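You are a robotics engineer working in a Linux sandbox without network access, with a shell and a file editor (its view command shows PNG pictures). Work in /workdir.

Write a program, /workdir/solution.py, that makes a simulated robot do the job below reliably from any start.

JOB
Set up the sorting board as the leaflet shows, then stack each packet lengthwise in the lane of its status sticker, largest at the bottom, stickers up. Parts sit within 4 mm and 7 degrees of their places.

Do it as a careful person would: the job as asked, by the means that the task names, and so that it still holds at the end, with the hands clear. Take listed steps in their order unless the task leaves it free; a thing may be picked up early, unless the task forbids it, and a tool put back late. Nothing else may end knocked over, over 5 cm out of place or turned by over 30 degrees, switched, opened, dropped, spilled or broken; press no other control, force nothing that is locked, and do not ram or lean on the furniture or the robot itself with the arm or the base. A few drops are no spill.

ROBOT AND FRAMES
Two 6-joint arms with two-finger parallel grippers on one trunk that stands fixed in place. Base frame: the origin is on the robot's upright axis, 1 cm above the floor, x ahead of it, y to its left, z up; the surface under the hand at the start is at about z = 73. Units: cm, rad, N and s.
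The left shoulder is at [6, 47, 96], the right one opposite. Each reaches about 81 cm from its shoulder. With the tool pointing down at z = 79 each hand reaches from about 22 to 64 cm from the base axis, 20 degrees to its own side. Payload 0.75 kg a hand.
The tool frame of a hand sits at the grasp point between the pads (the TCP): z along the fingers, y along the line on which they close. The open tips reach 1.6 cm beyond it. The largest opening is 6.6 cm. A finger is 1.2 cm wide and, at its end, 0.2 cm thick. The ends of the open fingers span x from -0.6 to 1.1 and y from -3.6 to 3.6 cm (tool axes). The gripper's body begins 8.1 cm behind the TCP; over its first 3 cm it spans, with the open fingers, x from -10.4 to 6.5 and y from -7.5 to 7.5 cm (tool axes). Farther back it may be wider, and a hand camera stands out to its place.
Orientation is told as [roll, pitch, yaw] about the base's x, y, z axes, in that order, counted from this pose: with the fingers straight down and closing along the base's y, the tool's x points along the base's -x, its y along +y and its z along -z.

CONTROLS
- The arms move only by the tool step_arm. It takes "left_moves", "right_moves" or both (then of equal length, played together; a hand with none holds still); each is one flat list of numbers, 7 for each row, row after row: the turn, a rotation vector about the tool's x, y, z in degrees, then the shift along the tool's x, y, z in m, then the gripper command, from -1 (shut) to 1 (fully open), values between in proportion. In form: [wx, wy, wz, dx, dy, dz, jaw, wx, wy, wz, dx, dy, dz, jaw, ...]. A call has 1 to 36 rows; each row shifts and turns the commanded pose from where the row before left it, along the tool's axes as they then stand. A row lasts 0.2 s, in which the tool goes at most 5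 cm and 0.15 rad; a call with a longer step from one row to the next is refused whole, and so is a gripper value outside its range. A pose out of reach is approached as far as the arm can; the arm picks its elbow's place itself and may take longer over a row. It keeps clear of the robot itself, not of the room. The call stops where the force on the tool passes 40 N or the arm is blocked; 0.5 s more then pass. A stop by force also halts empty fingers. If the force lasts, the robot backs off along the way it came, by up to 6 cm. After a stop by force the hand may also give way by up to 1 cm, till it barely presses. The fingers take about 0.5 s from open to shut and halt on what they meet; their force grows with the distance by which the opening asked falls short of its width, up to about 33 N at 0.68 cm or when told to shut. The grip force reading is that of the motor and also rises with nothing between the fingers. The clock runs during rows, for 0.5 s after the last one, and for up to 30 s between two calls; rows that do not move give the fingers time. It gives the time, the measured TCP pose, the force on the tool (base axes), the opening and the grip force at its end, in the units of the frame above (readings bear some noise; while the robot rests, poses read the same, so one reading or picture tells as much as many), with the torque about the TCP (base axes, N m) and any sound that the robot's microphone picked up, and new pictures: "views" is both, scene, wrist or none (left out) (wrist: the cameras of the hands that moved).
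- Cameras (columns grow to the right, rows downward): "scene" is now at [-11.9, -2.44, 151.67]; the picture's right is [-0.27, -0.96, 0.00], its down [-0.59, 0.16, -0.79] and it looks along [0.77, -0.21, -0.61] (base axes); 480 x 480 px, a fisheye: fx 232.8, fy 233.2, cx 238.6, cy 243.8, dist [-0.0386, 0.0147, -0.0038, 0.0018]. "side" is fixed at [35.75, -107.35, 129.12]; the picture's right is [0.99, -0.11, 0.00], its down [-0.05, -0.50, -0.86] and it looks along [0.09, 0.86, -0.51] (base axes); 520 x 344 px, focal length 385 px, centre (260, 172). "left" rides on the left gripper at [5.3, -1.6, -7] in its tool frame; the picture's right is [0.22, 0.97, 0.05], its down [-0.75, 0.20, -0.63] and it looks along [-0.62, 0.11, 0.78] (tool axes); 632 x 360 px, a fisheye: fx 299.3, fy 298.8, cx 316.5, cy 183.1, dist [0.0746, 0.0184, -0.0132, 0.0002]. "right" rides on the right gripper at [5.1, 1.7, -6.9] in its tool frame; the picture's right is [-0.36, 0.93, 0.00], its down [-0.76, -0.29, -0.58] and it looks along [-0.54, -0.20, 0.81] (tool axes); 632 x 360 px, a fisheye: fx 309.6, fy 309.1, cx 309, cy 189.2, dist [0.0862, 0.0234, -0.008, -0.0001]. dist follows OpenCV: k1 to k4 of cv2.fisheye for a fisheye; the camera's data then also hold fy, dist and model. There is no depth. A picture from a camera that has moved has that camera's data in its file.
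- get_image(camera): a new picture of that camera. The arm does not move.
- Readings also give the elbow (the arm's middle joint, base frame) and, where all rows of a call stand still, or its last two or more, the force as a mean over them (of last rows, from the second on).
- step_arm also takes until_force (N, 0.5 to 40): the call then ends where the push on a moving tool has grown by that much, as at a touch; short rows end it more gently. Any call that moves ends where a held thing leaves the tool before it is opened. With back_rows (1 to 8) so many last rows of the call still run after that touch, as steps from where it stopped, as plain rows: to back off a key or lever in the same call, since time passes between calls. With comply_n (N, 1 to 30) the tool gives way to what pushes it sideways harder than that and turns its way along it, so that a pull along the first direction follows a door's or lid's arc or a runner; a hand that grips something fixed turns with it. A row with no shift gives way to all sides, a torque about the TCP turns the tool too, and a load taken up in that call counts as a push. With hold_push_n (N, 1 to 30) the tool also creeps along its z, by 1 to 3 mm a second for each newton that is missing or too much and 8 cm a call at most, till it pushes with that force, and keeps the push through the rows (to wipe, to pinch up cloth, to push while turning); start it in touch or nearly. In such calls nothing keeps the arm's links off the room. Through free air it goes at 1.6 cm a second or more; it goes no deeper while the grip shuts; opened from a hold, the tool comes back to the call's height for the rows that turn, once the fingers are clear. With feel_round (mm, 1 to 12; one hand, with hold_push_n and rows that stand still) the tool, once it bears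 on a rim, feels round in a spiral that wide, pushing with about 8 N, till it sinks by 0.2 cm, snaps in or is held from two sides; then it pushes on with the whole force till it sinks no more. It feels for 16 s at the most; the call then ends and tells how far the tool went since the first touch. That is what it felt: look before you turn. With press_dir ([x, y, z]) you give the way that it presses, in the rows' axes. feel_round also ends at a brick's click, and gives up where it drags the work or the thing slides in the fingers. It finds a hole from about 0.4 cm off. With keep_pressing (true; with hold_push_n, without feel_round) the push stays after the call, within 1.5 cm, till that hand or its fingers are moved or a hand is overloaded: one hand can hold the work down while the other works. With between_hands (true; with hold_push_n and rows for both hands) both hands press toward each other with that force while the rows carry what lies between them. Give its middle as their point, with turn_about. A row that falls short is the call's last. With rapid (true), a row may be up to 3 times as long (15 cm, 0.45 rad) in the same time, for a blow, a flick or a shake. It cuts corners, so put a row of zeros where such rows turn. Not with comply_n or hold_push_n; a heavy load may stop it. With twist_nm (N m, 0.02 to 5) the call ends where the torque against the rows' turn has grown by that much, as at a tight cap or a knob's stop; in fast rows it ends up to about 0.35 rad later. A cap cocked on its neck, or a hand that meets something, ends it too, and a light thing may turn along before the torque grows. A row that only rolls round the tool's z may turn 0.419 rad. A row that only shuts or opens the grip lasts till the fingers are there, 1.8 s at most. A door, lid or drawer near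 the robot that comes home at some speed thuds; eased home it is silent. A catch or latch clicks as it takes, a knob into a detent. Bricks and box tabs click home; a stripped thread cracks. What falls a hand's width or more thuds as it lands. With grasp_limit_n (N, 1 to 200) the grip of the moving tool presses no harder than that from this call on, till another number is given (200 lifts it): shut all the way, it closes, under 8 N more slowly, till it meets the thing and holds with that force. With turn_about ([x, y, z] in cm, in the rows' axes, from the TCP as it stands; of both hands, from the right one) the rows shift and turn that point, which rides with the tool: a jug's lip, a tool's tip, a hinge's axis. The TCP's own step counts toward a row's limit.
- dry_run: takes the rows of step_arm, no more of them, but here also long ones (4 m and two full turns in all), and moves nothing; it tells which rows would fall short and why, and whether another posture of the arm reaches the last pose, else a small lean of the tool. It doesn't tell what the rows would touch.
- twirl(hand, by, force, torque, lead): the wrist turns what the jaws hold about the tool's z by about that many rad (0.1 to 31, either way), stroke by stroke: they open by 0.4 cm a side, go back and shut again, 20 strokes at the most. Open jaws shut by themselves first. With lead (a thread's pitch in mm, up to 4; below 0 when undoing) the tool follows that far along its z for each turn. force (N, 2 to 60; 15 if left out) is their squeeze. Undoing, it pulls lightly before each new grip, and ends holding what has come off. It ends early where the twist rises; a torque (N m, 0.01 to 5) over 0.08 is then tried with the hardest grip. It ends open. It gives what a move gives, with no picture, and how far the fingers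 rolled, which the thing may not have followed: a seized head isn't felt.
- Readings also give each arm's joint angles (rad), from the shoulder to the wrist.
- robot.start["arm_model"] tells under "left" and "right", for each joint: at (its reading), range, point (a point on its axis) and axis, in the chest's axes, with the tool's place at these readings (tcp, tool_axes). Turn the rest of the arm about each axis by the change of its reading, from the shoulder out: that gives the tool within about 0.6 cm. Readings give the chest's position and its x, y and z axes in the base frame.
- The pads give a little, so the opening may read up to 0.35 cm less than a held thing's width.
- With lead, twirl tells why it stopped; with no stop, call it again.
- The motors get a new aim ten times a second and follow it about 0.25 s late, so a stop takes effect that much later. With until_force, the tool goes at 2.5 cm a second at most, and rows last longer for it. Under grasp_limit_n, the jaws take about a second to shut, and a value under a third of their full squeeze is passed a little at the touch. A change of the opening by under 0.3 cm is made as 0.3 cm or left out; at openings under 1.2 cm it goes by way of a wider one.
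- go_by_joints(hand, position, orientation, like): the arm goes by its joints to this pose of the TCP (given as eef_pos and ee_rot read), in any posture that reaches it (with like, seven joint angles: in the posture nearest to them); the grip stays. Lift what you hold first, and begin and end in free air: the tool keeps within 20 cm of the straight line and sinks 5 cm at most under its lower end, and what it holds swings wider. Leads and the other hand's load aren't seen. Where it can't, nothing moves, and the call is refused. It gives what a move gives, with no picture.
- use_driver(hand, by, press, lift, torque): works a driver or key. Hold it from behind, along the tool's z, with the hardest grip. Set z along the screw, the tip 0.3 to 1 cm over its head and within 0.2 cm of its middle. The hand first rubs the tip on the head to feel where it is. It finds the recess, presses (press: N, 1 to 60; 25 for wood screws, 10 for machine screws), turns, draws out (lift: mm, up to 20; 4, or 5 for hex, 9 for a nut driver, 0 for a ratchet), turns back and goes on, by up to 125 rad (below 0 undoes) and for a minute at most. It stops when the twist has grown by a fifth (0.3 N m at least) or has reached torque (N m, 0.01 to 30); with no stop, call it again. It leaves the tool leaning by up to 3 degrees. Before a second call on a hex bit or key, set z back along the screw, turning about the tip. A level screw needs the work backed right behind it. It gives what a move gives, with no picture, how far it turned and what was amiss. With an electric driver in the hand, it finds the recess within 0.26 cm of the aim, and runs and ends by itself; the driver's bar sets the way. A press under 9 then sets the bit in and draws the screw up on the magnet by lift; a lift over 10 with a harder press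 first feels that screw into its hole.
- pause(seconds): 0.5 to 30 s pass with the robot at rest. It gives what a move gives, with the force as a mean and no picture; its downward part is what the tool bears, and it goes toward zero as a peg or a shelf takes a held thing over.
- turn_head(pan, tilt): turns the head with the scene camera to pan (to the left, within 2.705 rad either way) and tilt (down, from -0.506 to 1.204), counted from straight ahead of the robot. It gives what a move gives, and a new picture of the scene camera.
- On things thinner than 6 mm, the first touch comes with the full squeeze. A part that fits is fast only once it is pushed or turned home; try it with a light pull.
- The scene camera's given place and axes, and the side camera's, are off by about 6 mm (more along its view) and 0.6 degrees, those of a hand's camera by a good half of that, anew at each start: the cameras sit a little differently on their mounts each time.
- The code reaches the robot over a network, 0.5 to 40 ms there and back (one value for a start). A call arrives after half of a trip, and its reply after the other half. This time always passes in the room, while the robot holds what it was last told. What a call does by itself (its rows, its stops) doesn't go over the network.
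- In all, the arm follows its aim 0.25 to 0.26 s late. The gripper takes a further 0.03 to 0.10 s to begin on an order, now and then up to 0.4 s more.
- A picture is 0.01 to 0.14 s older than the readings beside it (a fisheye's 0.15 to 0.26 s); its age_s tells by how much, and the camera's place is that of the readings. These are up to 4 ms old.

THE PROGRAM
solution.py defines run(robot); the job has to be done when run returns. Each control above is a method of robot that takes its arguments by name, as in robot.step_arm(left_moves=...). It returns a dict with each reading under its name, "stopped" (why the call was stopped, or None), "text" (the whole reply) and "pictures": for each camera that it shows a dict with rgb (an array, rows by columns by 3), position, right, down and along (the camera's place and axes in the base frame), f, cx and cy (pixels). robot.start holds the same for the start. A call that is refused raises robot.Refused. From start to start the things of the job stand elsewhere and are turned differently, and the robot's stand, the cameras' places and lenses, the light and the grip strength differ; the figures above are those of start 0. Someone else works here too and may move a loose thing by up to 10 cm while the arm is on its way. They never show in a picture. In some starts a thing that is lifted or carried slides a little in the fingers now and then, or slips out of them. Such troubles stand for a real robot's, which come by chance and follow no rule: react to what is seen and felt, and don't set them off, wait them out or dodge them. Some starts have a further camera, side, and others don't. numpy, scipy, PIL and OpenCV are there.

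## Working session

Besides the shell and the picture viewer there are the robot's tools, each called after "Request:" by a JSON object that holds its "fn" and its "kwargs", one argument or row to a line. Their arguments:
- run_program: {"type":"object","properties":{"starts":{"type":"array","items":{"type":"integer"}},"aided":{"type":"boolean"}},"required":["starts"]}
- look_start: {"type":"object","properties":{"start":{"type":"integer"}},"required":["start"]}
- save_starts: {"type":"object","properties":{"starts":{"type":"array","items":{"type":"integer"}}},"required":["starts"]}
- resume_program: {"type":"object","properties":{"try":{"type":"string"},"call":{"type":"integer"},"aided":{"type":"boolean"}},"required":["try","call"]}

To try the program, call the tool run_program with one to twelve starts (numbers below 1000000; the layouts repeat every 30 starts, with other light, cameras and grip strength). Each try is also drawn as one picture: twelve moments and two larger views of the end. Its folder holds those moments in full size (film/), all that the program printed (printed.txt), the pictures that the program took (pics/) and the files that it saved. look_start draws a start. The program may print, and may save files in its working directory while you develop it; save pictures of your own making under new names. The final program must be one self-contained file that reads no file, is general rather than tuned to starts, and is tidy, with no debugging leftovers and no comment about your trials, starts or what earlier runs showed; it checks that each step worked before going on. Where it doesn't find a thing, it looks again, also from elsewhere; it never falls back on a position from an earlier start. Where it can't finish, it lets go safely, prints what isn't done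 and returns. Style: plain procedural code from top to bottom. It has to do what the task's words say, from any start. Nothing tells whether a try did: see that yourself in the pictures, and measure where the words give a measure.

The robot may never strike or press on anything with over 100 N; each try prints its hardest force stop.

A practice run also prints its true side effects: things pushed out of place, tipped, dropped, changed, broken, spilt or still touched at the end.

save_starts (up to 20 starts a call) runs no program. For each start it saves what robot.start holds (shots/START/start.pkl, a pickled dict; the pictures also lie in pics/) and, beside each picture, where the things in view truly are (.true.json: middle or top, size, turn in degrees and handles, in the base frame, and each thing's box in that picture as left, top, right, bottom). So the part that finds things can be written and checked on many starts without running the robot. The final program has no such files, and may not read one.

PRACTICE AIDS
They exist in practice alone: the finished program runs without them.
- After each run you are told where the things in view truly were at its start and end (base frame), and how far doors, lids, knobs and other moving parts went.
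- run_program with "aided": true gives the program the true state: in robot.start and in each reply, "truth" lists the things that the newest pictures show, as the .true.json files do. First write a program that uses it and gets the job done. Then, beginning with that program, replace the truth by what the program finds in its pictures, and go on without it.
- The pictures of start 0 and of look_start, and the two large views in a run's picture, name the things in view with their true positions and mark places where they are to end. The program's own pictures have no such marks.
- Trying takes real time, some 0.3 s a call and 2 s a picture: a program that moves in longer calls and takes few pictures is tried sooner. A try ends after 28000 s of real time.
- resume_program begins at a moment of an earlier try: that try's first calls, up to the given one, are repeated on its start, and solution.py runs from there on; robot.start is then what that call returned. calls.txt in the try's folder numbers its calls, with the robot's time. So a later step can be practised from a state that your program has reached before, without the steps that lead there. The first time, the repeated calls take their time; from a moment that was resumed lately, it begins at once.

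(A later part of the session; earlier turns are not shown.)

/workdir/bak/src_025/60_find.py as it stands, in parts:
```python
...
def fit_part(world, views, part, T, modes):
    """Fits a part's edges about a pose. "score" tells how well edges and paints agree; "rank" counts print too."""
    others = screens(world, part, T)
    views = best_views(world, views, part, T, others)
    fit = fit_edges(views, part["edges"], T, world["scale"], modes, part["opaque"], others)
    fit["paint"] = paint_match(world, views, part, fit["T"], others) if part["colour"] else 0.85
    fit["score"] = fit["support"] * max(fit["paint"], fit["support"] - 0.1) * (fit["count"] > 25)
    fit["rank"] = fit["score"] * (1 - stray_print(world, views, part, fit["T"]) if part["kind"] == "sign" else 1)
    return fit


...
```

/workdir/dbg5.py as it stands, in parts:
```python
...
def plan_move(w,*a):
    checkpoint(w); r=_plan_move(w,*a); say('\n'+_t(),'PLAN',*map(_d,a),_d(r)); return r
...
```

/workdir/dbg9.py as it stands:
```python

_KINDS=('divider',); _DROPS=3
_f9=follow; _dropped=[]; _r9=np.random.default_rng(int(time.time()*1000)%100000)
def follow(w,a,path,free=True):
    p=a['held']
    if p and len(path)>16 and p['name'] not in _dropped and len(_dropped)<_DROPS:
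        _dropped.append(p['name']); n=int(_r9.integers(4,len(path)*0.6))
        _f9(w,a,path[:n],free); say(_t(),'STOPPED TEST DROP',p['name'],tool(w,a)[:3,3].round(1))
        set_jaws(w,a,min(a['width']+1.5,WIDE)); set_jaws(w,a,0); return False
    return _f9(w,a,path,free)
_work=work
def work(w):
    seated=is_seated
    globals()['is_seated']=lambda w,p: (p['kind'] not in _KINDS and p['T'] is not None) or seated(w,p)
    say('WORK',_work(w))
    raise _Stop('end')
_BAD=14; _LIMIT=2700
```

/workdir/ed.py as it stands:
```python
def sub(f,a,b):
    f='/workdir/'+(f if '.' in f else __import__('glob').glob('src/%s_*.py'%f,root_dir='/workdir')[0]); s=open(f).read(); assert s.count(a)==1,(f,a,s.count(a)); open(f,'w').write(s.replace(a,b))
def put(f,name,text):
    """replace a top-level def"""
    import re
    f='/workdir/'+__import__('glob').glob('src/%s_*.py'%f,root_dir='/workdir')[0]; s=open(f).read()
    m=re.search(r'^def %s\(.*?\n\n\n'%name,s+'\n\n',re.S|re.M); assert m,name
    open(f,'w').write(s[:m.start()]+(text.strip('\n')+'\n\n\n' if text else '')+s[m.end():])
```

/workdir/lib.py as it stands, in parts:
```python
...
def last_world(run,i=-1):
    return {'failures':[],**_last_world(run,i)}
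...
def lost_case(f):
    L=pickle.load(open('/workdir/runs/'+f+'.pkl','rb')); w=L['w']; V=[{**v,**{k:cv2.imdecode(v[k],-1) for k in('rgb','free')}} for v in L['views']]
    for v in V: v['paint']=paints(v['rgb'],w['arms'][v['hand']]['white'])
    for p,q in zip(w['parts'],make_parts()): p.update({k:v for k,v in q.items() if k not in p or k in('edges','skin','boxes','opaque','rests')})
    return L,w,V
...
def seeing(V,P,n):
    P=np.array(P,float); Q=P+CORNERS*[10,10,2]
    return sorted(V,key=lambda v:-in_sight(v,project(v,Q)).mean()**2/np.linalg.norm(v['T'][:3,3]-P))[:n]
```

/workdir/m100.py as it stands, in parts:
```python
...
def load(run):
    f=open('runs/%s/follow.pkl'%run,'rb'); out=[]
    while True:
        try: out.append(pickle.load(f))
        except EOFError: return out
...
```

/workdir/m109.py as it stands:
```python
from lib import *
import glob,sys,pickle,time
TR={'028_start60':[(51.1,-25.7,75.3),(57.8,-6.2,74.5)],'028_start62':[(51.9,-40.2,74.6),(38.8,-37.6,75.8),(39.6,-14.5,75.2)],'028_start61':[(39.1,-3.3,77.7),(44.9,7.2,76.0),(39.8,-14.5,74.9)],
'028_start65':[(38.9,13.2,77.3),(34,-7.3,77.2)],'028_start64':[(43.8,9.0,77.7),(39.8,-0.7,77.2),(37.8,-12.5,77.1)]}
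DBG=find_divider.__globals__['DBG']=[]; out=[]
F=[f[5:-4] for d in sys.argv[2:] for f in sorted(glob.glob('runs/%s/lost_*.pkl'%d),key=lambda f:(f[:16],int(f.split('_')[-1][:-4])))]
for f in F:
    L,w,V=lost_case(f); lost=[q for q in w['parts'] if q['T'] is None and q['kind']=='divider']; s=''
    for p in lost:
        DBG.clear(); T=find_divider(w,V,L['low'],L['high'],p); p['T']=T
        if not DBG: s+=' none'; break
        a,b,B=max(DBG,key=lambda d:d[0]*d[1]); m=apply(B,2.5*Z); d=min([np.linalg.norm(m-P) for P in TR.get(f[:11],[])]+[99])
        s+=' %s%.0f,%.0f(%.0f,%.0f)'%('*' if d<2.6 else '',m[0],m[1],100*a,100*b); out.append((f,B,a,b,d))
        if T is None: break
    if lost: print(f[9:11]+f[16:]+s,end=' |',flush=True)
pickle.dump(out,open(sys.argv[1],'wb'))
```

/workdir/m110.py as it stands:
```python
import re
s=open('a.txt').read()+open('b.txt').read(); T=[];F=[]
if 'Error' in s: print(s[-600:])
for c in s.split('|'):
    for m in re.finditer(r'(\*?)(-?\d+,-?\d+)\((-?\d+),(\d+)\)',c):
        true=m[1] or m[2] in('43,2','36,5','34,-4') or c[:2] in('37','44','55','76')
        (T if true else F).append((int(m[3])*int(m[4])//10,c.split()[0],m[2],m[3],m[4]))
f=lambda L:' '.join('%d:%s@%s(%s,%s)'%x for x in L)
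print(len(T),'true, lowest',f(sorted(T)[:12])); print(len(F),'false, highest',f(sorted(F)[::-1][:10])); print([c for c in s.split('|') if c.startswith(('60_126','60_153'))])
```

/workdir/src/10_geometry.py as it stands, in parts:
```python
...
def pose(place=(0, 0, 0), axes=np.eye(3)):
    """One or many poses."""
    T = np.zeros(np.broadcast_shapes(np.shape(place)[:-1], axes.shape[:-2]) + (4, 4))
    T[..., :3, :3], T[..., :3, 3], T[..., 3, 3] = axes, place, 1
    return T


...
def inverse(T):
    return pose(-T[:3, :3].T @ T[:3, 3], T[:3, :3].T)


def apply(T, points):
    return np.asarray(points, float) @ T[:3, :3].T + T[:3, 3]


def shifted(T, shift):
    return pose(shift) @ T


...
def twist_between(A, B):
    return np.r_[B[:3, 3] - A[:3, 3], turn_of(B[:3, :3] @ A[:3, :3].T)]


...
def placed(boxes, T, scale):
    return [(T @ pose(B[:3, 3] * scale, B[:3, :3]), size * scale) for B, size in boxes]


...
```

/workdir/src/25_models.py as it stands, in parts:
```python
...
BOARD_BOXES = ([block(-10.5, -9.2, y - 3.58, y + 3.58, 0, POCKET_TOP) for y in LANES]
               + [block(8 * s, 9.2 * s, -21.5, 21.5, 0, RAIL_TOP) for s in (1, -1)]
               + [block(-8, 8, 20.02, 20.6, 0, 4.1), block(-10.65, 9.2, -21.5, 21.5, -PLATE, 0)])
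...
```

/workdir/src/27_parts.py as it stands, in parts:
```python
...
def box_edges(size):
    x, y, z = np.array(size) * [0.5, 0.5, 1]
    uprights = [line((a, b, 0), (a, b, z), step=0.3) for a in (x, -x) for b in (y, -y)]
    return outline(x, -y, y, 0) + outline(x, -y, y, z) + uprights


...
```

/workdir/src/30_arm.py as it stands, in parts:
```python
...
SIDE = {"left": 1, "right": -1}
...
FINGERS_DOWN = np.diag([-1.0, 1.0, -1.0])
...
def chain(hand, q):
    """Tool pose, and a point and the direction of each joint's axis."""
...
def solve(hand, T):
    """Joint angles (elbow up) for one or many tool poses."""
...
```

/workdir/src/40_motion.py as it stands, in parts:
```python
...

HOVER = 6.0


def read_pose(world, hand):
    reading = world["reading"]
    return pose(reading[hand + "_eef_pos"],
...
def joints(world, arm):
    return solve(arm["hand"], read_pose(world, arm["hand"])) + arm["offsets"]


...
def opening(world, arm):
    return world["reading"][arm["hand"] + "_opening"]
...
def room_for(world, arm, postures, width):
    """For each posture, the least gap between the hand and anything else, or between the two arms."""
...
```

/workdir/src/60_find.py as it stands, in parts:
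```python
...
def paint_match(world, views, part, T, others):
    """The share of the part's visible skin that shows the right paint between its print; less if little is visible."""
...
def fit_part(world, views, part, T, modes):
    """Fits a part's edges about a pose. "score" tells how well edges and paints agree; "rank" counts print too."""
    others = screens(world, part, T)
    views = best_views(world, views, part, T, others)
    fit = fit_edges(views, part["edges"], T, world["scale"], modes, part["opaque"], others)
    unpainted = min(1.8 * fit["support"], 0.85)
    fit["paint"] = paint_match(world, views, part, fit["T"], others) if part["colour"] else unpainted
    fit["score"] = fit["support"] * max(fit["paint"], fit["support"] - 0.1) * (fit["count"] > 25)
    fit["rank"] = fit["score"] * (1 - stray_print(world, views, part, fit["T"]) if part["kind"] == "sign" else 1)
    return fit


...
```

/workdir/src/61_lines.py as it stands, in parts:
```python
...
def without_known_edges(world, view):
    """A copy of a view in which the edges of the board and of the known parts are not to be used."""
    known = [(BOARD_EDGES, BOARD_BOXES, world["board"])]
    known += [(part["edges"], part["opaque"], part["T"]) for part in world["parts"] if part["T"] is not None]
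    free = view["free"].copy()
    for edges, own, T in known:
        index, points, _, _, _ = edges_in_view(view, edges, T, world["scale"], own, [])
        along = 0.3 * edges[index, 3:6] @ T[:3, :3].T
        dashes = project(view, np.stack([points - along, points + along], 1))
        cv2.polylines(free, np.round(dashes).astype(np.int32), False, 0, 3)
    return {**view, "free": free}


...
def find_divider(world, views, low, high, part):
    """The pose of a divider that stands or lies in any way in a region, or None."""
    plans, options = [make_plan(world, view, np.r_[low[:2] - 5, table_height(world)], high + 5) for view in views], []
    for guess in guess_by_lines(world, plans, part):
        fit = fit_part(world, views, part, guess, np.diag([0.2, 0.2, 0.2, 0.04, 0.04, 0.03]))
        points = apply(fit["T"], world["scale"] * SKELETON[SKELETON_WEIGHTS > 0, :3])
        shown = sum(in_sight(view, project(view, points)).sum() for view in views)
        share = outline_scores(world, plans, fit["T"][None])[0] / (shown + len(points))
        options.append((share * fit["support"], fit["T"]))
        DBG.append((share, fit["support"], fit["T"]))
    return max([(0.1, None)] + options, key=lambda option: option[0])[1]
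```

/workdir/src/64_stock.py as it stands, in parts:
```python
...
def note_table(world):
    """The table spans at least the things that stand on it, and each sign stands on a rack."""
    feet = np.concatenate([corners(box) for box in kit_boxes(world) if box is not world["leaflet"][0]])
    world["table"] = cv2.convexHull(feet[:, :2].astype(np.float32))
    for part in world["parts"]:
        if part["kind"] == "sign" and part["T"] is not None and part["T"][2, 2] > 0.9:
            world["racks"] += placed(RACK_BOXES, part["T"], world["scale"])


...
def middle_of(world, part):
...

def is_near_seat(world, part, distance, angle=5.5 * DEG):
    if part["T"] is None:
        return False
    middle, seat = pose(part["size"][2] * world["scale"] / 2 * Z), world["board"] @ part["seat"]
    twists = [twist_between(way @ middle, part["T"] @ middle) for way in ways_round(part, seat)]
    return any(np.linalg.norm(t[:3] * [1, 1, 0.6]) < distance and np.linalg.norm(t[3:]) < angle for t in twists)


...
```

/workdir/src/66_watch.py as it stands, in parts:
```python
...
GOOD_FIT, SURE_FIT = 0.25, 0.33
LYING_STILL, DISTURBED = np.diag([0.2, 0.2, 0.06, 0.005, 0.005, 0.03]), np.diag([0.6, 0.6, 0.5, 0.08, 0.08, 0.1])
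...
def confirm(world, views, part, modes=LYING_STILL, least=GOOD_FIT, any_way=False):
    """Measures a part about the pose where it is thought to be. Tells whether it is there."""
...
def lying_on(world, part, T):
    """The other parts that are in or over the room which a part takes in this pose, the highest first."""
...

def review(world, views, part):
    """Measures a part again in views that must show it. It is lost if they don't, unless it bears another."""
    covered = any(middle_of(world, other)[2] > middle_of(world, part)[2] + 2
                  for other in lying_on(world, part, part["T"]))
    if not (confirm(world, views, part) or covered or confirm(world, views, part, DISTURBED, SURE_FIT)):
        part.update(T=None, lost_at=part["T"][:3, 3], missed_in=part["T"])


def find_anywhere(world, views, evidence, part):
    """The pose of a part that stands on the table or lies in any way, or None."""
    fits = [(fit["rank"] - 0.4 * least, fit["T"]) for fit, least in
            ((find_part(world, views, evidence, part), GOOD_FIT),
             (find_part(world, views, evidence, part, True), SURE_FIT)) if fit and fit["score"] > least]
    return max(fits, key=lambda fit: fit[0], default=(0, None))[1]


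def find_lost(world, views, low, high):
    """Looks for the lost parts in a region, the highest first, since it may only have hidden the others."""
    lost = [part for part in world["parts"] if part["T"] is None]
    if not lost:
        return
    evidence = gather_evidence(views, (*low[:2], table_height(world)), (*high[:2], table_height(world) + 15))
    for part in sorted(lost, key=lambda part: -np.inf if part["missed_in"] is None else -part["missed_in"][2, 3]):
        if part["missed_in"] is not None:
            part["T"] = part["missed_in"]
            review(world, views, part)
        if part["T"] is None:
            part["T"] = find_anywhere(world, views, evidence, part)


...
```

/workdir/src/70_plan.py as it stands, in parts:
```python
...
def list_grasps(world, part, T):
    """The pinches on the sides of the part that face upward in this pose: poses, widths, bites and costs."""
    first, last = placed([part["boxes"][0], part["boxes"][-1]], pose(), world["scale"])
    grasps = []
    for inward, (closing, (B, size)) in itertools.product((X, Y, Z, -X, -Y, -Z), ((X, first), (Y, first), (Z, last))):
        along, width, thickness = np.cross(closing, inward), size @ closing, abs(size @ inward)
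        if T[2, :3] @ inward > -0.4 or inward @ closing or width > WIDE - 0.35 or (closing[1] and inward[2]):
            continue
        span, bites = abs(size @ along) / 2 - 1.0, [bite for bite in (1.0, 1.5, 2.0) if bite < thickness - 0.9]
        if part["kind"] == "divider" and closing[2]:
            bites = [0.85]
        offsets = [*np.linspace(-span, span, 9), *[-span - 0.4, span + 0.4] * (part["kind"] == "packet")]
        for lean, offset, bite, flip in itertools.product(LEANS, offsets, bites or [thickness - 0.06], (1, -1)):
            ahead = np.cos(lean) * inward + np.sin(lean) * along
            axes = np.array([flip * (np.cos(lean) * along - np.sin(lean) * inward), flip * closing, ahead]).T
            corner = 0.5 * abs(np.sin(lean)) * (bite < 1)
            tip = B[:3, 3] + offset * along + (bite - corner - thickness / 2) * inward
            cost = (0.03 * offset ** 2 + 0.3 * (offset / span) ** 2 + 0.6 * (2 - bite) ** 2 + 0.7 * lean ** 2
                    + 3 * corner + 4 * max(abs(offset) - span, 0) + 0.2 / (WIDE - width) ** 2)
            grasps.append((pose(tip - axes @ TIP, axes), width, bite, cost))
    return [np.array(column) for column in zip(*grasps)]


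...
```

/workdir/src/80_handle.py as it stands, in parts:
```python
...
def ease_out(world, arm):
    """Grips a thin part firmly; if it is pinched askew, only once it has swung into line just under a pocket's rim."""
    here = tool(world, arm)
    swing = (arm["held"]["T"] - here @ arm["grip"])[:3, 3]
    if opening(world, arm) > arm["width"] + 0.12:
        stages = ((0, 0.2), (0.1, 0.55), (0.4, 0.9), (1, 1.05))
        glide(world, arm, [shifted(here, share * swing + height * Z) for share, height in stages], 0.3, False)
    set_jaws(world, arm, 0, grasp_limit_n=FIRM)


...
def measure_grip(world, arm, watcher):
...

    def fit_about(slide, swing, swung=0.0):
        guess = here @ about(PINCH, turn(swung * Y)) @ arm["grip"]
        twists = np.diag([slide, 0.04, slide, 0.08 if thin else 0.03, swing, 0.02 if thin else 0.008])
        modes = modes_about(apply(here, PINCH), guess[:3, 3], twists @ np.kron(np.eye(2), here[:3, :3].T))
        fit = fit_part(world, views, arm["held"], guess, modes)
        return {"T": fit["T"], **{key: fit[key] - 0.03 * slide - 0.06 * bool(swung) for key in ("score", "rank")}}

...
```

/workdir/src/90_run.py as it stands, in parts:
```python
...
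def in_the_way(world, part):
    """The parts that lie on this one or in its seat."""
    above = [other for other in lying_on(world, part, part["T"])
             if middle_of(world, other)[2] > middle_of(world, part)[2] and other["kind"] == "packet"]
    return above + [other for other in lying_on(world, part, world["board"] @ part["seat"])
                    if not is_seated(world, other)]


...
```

View /workdir/v/a.png

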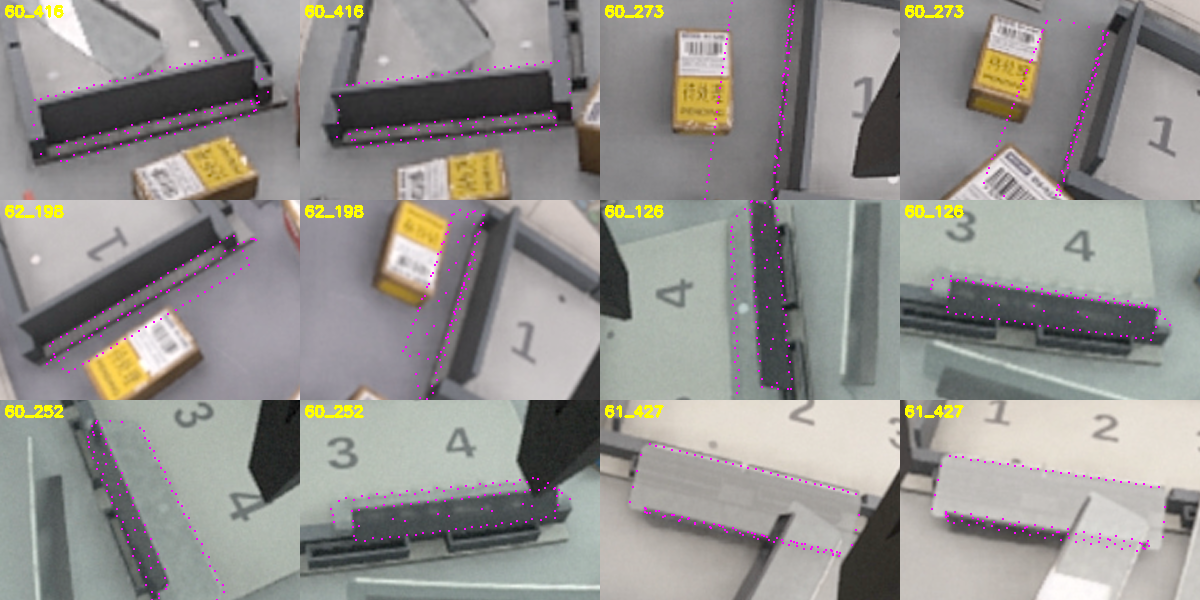

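```bash
cd /workdir && grep -n -A9 "^def box_edges" src/27_parts.py | cut -d- -f2-; cat > e1.py <<'E'
from ed import *
sub('61','''    known += [(part["edges"], part["opaque"], part["T"])''','''    known += [(np.concatenate(box_edges(size / world["scale"])), [], T @ pose(-size * Z / 2))
              for T, size in placed(BOARD_BOXES[-2:], world["board"], world["scale"])]
    known += [(part["edges"], part["opaque"], part["T"])''')
sub('61','[(0.1, None)]','[(0.075, None)]')
E
python3 e1.py; export OMP_NUM_THREADS=1 OPENBLAS_NUM_THREADS=1; python3 m109.py f1.pkl 028_start6[012] > a.txt 2>&1 & python3 m109.py f2.pkl 028_start6[45] 018_start37 021_start44 024_start55 024_start76 025_start60 026_start65 > b.txt 2>&1; wait; python3 m110.py; cat > m112.py <<'E'
from lib import *
import pickle,collections
O=pickle.load(open('f1.pkl','rb'))+pickle.load(open('f2.pkl','rb')); D=collections.defaultdict(list)
for f,T,a,b,d in O:
    k=(f[9:11],*(apply(T,2.5*Z)[:2]/3).round().astype(int).tolist())
    if a*b<.1 or len(D[k])>7: continue
    L,w,V=lost_case(f); p=[q for q in w['parts'] if q['T'] is None and q['kind']=='divider'][0]; q={**p,'edges':p['edges']*([1]*6+[0]*3)}
    for v in seeing(V,apply(T,2.5*Z),3):
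        r=[fit_part(w,[v],x,T,LYING_STILL) for x in (p,q)]; S=shifted(T,T[:3,:3]@[1,0,1.2])
        D[k].append([x['support'] for x in r]+[np.linalg.norm((x['T']-T)[:3,3]) for x in r]+[fit_part(w,[v],x,S,LYING_STILL)['support'] for x in (p,q)])
for k,v in D.items():
    if v: print(k,len(v),np.min(v,0)[:2].round(2),np.mean(v,0).round(2))
E
python3 m112.py
```

```text
26:def box_edges(size):
    x, y, z = np.array(size) * [0.5, 0.5, 1]
    uprights = [line((a, b, 0), (a, b, z), step=0.3) for a in (x, -x) for b in (y, -y)]
    return outline(x, -y, y, 0) + outline(x, -y, y, z) + uprights


def box_skin(size, paint):
    rows, half = [], np.array(size) / 2
    for normal in (X, Y, Z, -X, -Y, -Z):
        span = np.maximum(half - 0.8, 0) * (normal == 0)
94 true, lowest 39:64_196@44,9(11,36) 66:64_419@39,-13(20,33) 77:60_252@51,-26(19,41) 85:61_427@45,7(22,39) 86:61_704@44,7(16,54) 90:60_192@51,-26(20,45) 93:60_126@50,-26(17,55) 96:60_182@51,-26(22,44) 101:65_344@40,13(23,44) 104:61_569@45,7(26,40) 105:65_221@40,13(21,50) 107:61_498@45,7(29,37)
53 false, highest 68:62_455@35,26(19,36) 64:62_412@23,-32(19,34) 57:60_149@26,26(22,26) 54:62_402@23,-10(16,34) 53:65_214@28,4(19,28) 53:60_124@33,-43(19,28) 52:62_595@22,1(18,29) 51:64_635@25,-23(14,37) 51:62_336@25,-23(19,27) 49:65_462@25,19(14,35)
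['60_126 *50,-26(17,55) ', '60_153 28,3(15,25) ']
('60', 17, -9) 3 [0.46 0.51] [0.52 0.56 0.05 0.07 0.39 0.55]
('60', 19, -2) 6 [0.46 0.49] [0.54 0.56 0.03 0.03 0.33 0.36]
('61', 13, -5) 3 [0.4  0.47] [0.56 0.59 0.06 0.05 0.3  0.28]
('61', 13, -2) 9 [0.39 0.49] [0.49 0.57 0.04 0.05 0.41 0.49]
('61', 12, 2) 3 [0.41 0.55] [0.44 0.56 0.03 0.07 0.4  0.53]
('61', 15, 2) 9 [0.3  0.44] [0.44 0.59 0.09 0.09 0.3  0.39]
('62', 17, -13) 9 [0.38 0.42] [0.55 0.59 0.02 0.03 0.38 0.41]
('62', 13, -13) 9 [0.42 0.61] [0.59 0.65 0.05 0.06 0.37 0.4 ]
('62', 13, -5) 3 [0.48 0.58] [0.49 0.62 0.06 0.06 0.32 0.48]
('64', 13, -4) 9 [0.43 0.49] [0.57 0.61 0.04 0.06 0.33 0.38]
('64', 14, 1) 9 [0.44 0.5 ] [0.51 0.55 0.03 0.04 0.34 0.38]
('64', 13, 0) 3 [0.53 0.53] [0.55 0.55 0.03 0.02 0.5  0.48]
('64', 15, 3) 3 [0.4  0.53] [0.44 0.57 0.07 0.07 0.36 0.49]
('65', 12, -2) 3 [0.7 0.7] [0.71 0.71 0.08 0.07 0.6  0.61]
('65', 13, 4) 9 [0.4 0.5] [0.48 0.56 0.07 0.08 0.31 0.37]
('65', 11, -1) 3 [0.52 0.54] [0.54 0.59 0.09 0.12 0.4  0.43]
('37', 12, -11) 3 [0.66 0.65] [0.71 0.71 0.11 0.11 0.53 0.66]
('44', 12, -5) 3 [0.65 0.64] [0.66 0.66 0.07 0.07 0.51 0.52]
('55', 11, -7) 3 [0.65 0.65] [0.7  0.69 0.05 0.04 0.41 0.48]
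('76', 10, 8) 3 [0.71 0.72] [0.75 0.75 0.09 0.09 0.45 0.64]
```

```bash
cd /workdir && cat > e1.py <<'E'
from ed import *
sub('61','''        DBG.append((share, fit["support"], fit["T"]))
''','')
sub('60','''    unpainted = min(1.8 * fit["support"], 0.85)
    fit["paint"] = paint_match(world, views, part, fit["T"], others) if part["colour"] else unpainted
''','''    fit["paint"] = paint_match(world, views, part, fit["T"], others) if part["colour"] else 0.85
''')
put('66','review','''def review(world, views, part):
    """Measures a part again in views that must show it. It is lost if they don't, unless it bears another.

    A divider's foot fits in many poses, so one that doesn't clearly stand there is looked for anew.
    """
    covered = any(middle_of(world, other)[2] > middle_of(world, part)[2] + 2
                  for other in lying_on(world, part, part["T"]))
    if part["kind"] == "divider":
        seen = (is_upright(part) and confirm(world, views, part, least=1.1 * SURE_FIT)) or covered
    else:
        seen = confirm(world, views, part) or covered or confirm(world, views, part, DISTURBED, SURE_FIT)
    if not seen:
        part.update(T=None, lost_at=part["T"][:3, 3], missed_in=part["T"])
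''')
sub('66','''    """The pose of a part that stands on the table or lies in any way, or None."""''','''    """The pose of a packet or sign that stands on the table or lies in any way, or None."""''')
sub('66','''            part["T"] = find_anywhere(world, views, evidence, part)
''','''            part["T"] = (find_anywhere(world, views, evidence, part) if part["colour"]
                         else find_divider(world, views, low, high, part))
''')
sub('64','''def is_near_seat(''','''def is_upright(part):
    return part["T"] is not None and part["T"][2, 2] > 0.95


def is_near_seat(''')
sub('64','''part["T"] is not None and part["T"][2, 2] > 0.9:''','''is_upright(part):''')
sub('90','''    above = [other for other in lying_on(world, part, part["T"])
             if middle_of(world, other)[2] > middle_of(world, part)[2] and other["kind"] == "packet"]
''','''    above = [other for other in lying_on(world, part, part["T"]) if other["kind"] == "packet" or not is_upright(other)]
    above = [other for other in above if middle_of(world, other)[2] > middle_of(world, part)[2]]
''')
sub('70','''    for inward, (closing, (B, size)) in itertools.product((X, Y, Z, -X, -Y, -Z), ((X, first), (Y, first), (Z, last))):
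''','''    for inward, closing in itertools.product((X, Y, Z, -X, -Y, -Z), (X, Y, Z)):
        B, size = last if closing[2] or inward[2] > 0 else first
''')
put('40','route','''def hoisted(q, hoist, fold):
    return q + [0, -hoist, fold, 0, min(hoist - fold, 2.05 - q[4]), 0] if hoist else q


def swing(hand, first, last, arch=0):
    """Postures from one to another, with a soft start and end, and hoisted by that much halfway."""
    poses = [chain(hand, first + (last - first) * s)[0] for s in np.linspace(0, 1, 5)]
    steps = np.array([twist_between(A, B) for A, B in zip(poses, poses[1:])])
    count = int(np.maximum(np.linalg.norm(steps[:, :3], axis=1) / 2.2,
                           np.linalg.norm(steps[:, 3:], axis=1) / 0.09).sum()) + 2
    shares = [s * s * (3 - 2 * s) for s in np.arange(1, count + 1) / count]
    return [hoisted(first + (last - first) * s, 4 * arch * s * (1 - s), 0) for s in shares]


def route(world, arm, goal):
    """A path in the joints to the goal, raised no more than it needs to be, and whether it keeps clear."""
    hand, first, last, options = arm["hand"], joints(world, arm), solve(arm["hand"], goal), []
    for hoist, fold, arch in HOISTS:
        if arch and not arm["held"]:
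            continue
        up, over = hoisted(first, hoist, fold), hoisted(last, hoist, fold)
        path = swing(hand, up, over, arch)
        if hoist:
            path = swing(hand, first, up) + path + swing(hand, over, last)
        clear = room_for(world, arm, [first] + path, max(opening(world, arm), arm["jaw"]))
        options.append((clear.min(), path))
        if clear.min() > min(1.8, clear[0] - 0.15, clear[-1] - 0.15) and not (arch and (clear[4:-4] < 1.8).any()):
            return path, True
    room, path = max(options, key=lambda option: option[0])
    return path, room > 1
''')
sub('40','''HOVER = 6.0
''','''HOVER = 6.0
# Ever higher ways: how far the shoulder is raised, the elbow folded, and the shoulder raised further halfway.
HOISTS = ((0, 0, 0), (0.05, 0, 0), (0.05, 0, 0.06), (0.05, 0, 0.13), (0.1, 0, 0), (0.06, 0, 0.22), (0.16, 0, 0),
          (0.25, 0, 0), (0.35, 0.15, 0), (0.55, 0.3, 0), (0.8, 0.6, 0))
''')
sub('80','''    swing = (arm["held"]["T"] - here @ arm["grip"])[:3, 3]''','''    sway = (arm["held"]["T"] - here @ arm["grip"])[:3, 3]''')
sub('80','share * swing + height','share * sway + height')
sub('80','''    def fit_about(slide, swing, swung=0.0):''','''    def fit_about(slide, sway, swung=0.0):''')
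sub('80','0.03, swing, 0.02','0.03, sway, 0.02')
E
python3 e1.py; cat > m113.py <<'E'
from lib import *
import glob
G=route.__globals__; H=G['HOISTS']; A=[]
for d in sorted(glob.glob('runs/02[56]*'))[:7]:
    w=last_world(d[5:],0)
    for p in w['parts'][-4:]+w['parts'][:4]:
        m=plan_move(w,p)
        if not m: continue
        h=m['take']; arm=w['arms'][h['hand']]; T=p['T']; here=shifted(h['tool'],HOVER*Z)
        G['joints']=lambda w,a: solve(a['hand'],here if a is arm else pose((32,62*SIDE[a['hand']],104),FINGERS_DOWN)); G['opening']=lambda w,a:h['width']
        arm.update(held=p,grip=inverse(h['grasp']),jaw=0); p['T']=None; r=[]
        for G['HOISTS'] in ([x for x in H if not x[2]],H):
            P,ok=route(w,arm,shifted(m['leave']['tool'],HOVER*Z)); z=np.array([chain(h['hand'],q)[0][2,3] for q in P])-here[2,3]; r+=[z[:len(z)//4].mean(),z.mean(),z.max()]
        A.append(r+[p['kind']=='divider']); p['T']=T; arm['held']=None
A=np.array(A)
for k in (0,1): print(k,A[A[:,6]==k].mean(0).round(1),np.percentile(A[A[:,6]==k],90,axis=0).round(1))
E
python3 m113.py; sh build.sh "dbg0.py dbg5.py dbg9.py"; awk 'length>120{print FILENAME":"FNR}' src/[0-9]*.py
```

```text
0 [nan 1.8 2.5 nan 1.7 2.4 0. ] [nan 4.4 6.2 nan 3.5 4.8 0. ]
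1 [3.9 4.5 6.2 2.2 3.4 4.9 1. ] [ 6.6  7.3 10.   3.   5.2  7.8  1. ]/workdir/m113.py:13: RuntimeWarning: Mean of empty slice.
  P,ok=route(w,arm,shifted(m['leave']['tool'],HOVER*Z)); z=np.array([chain(h['hand'],q)[0][2,3] for q in P])-here[2,3]; r+=[z[:len(z)//4].mean(),z.mean(),z.max()]
numpy/_core/_methods.py:144: RuntimeWarning: invalid value encountered in scalar divide
  ret = ret.dtype.type(ret / rcount)
```

```bash
cd /workdir && cp -r src bak/src_029 && cat build.sh && cat dbg9.py && wc -l src/*
```

```text
cd /workdir; cat src/[0-9]*.py $1 > solution.py; python3 -c "import solution"

_KINDS=('divider',); _DROPS=3
_f9=follow; _dropped=[]; _r9=np.random.default_rng(int(time.time()*1000)%100000)
def follow(w,a,path,free=True):
    p=a['held']
    if p and len(path)>16 and p['name'] not in _dropped and len(_dropped)<_DROPS:
        _dropped.append(p['name']); n=int(_r9.integers(4,len(path)*0.6))
        _f9(w,a,path[:n],free); say(_t(),'STOPPED TEST DROP',p['name'],tool(w,a)[:3,3].round(1))
        set_jaws(w,a,min(a['width']+1.5,WIDE)); set_jaws(w,a,0); return False
    return _f9(w,a,path,free)
_work=work
def work(w):
    seated=is_seated
    globals()['is_seated']=lambda w,p: (p['kind'] not in _KINDS and p['T'] is not None) or seated(w,p)
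    say('WORK',_work(w))
    raise _Stop('end')
_BAD=14; _LIMIT=2700
   159 src/10_geometry.py
   138 src/20_edges.py
    62 src/25_models.py
    99 src/27_parts.py
   108 src/30_arm.py
   232 src/40_motion.py
   234 src/50_calibrate.py
   207 src/60_find.py
   128 src/61_lines.py
    51 src/62_leaflet.py
    88 src/64_stock.py
   127 src/66_watch.py
   104 src/70_plan.py
   151 src/72_moves.py
   275 src/80_handle.py
   141 src/90_run.py
    34 src/kin0.py
  2338 total
```

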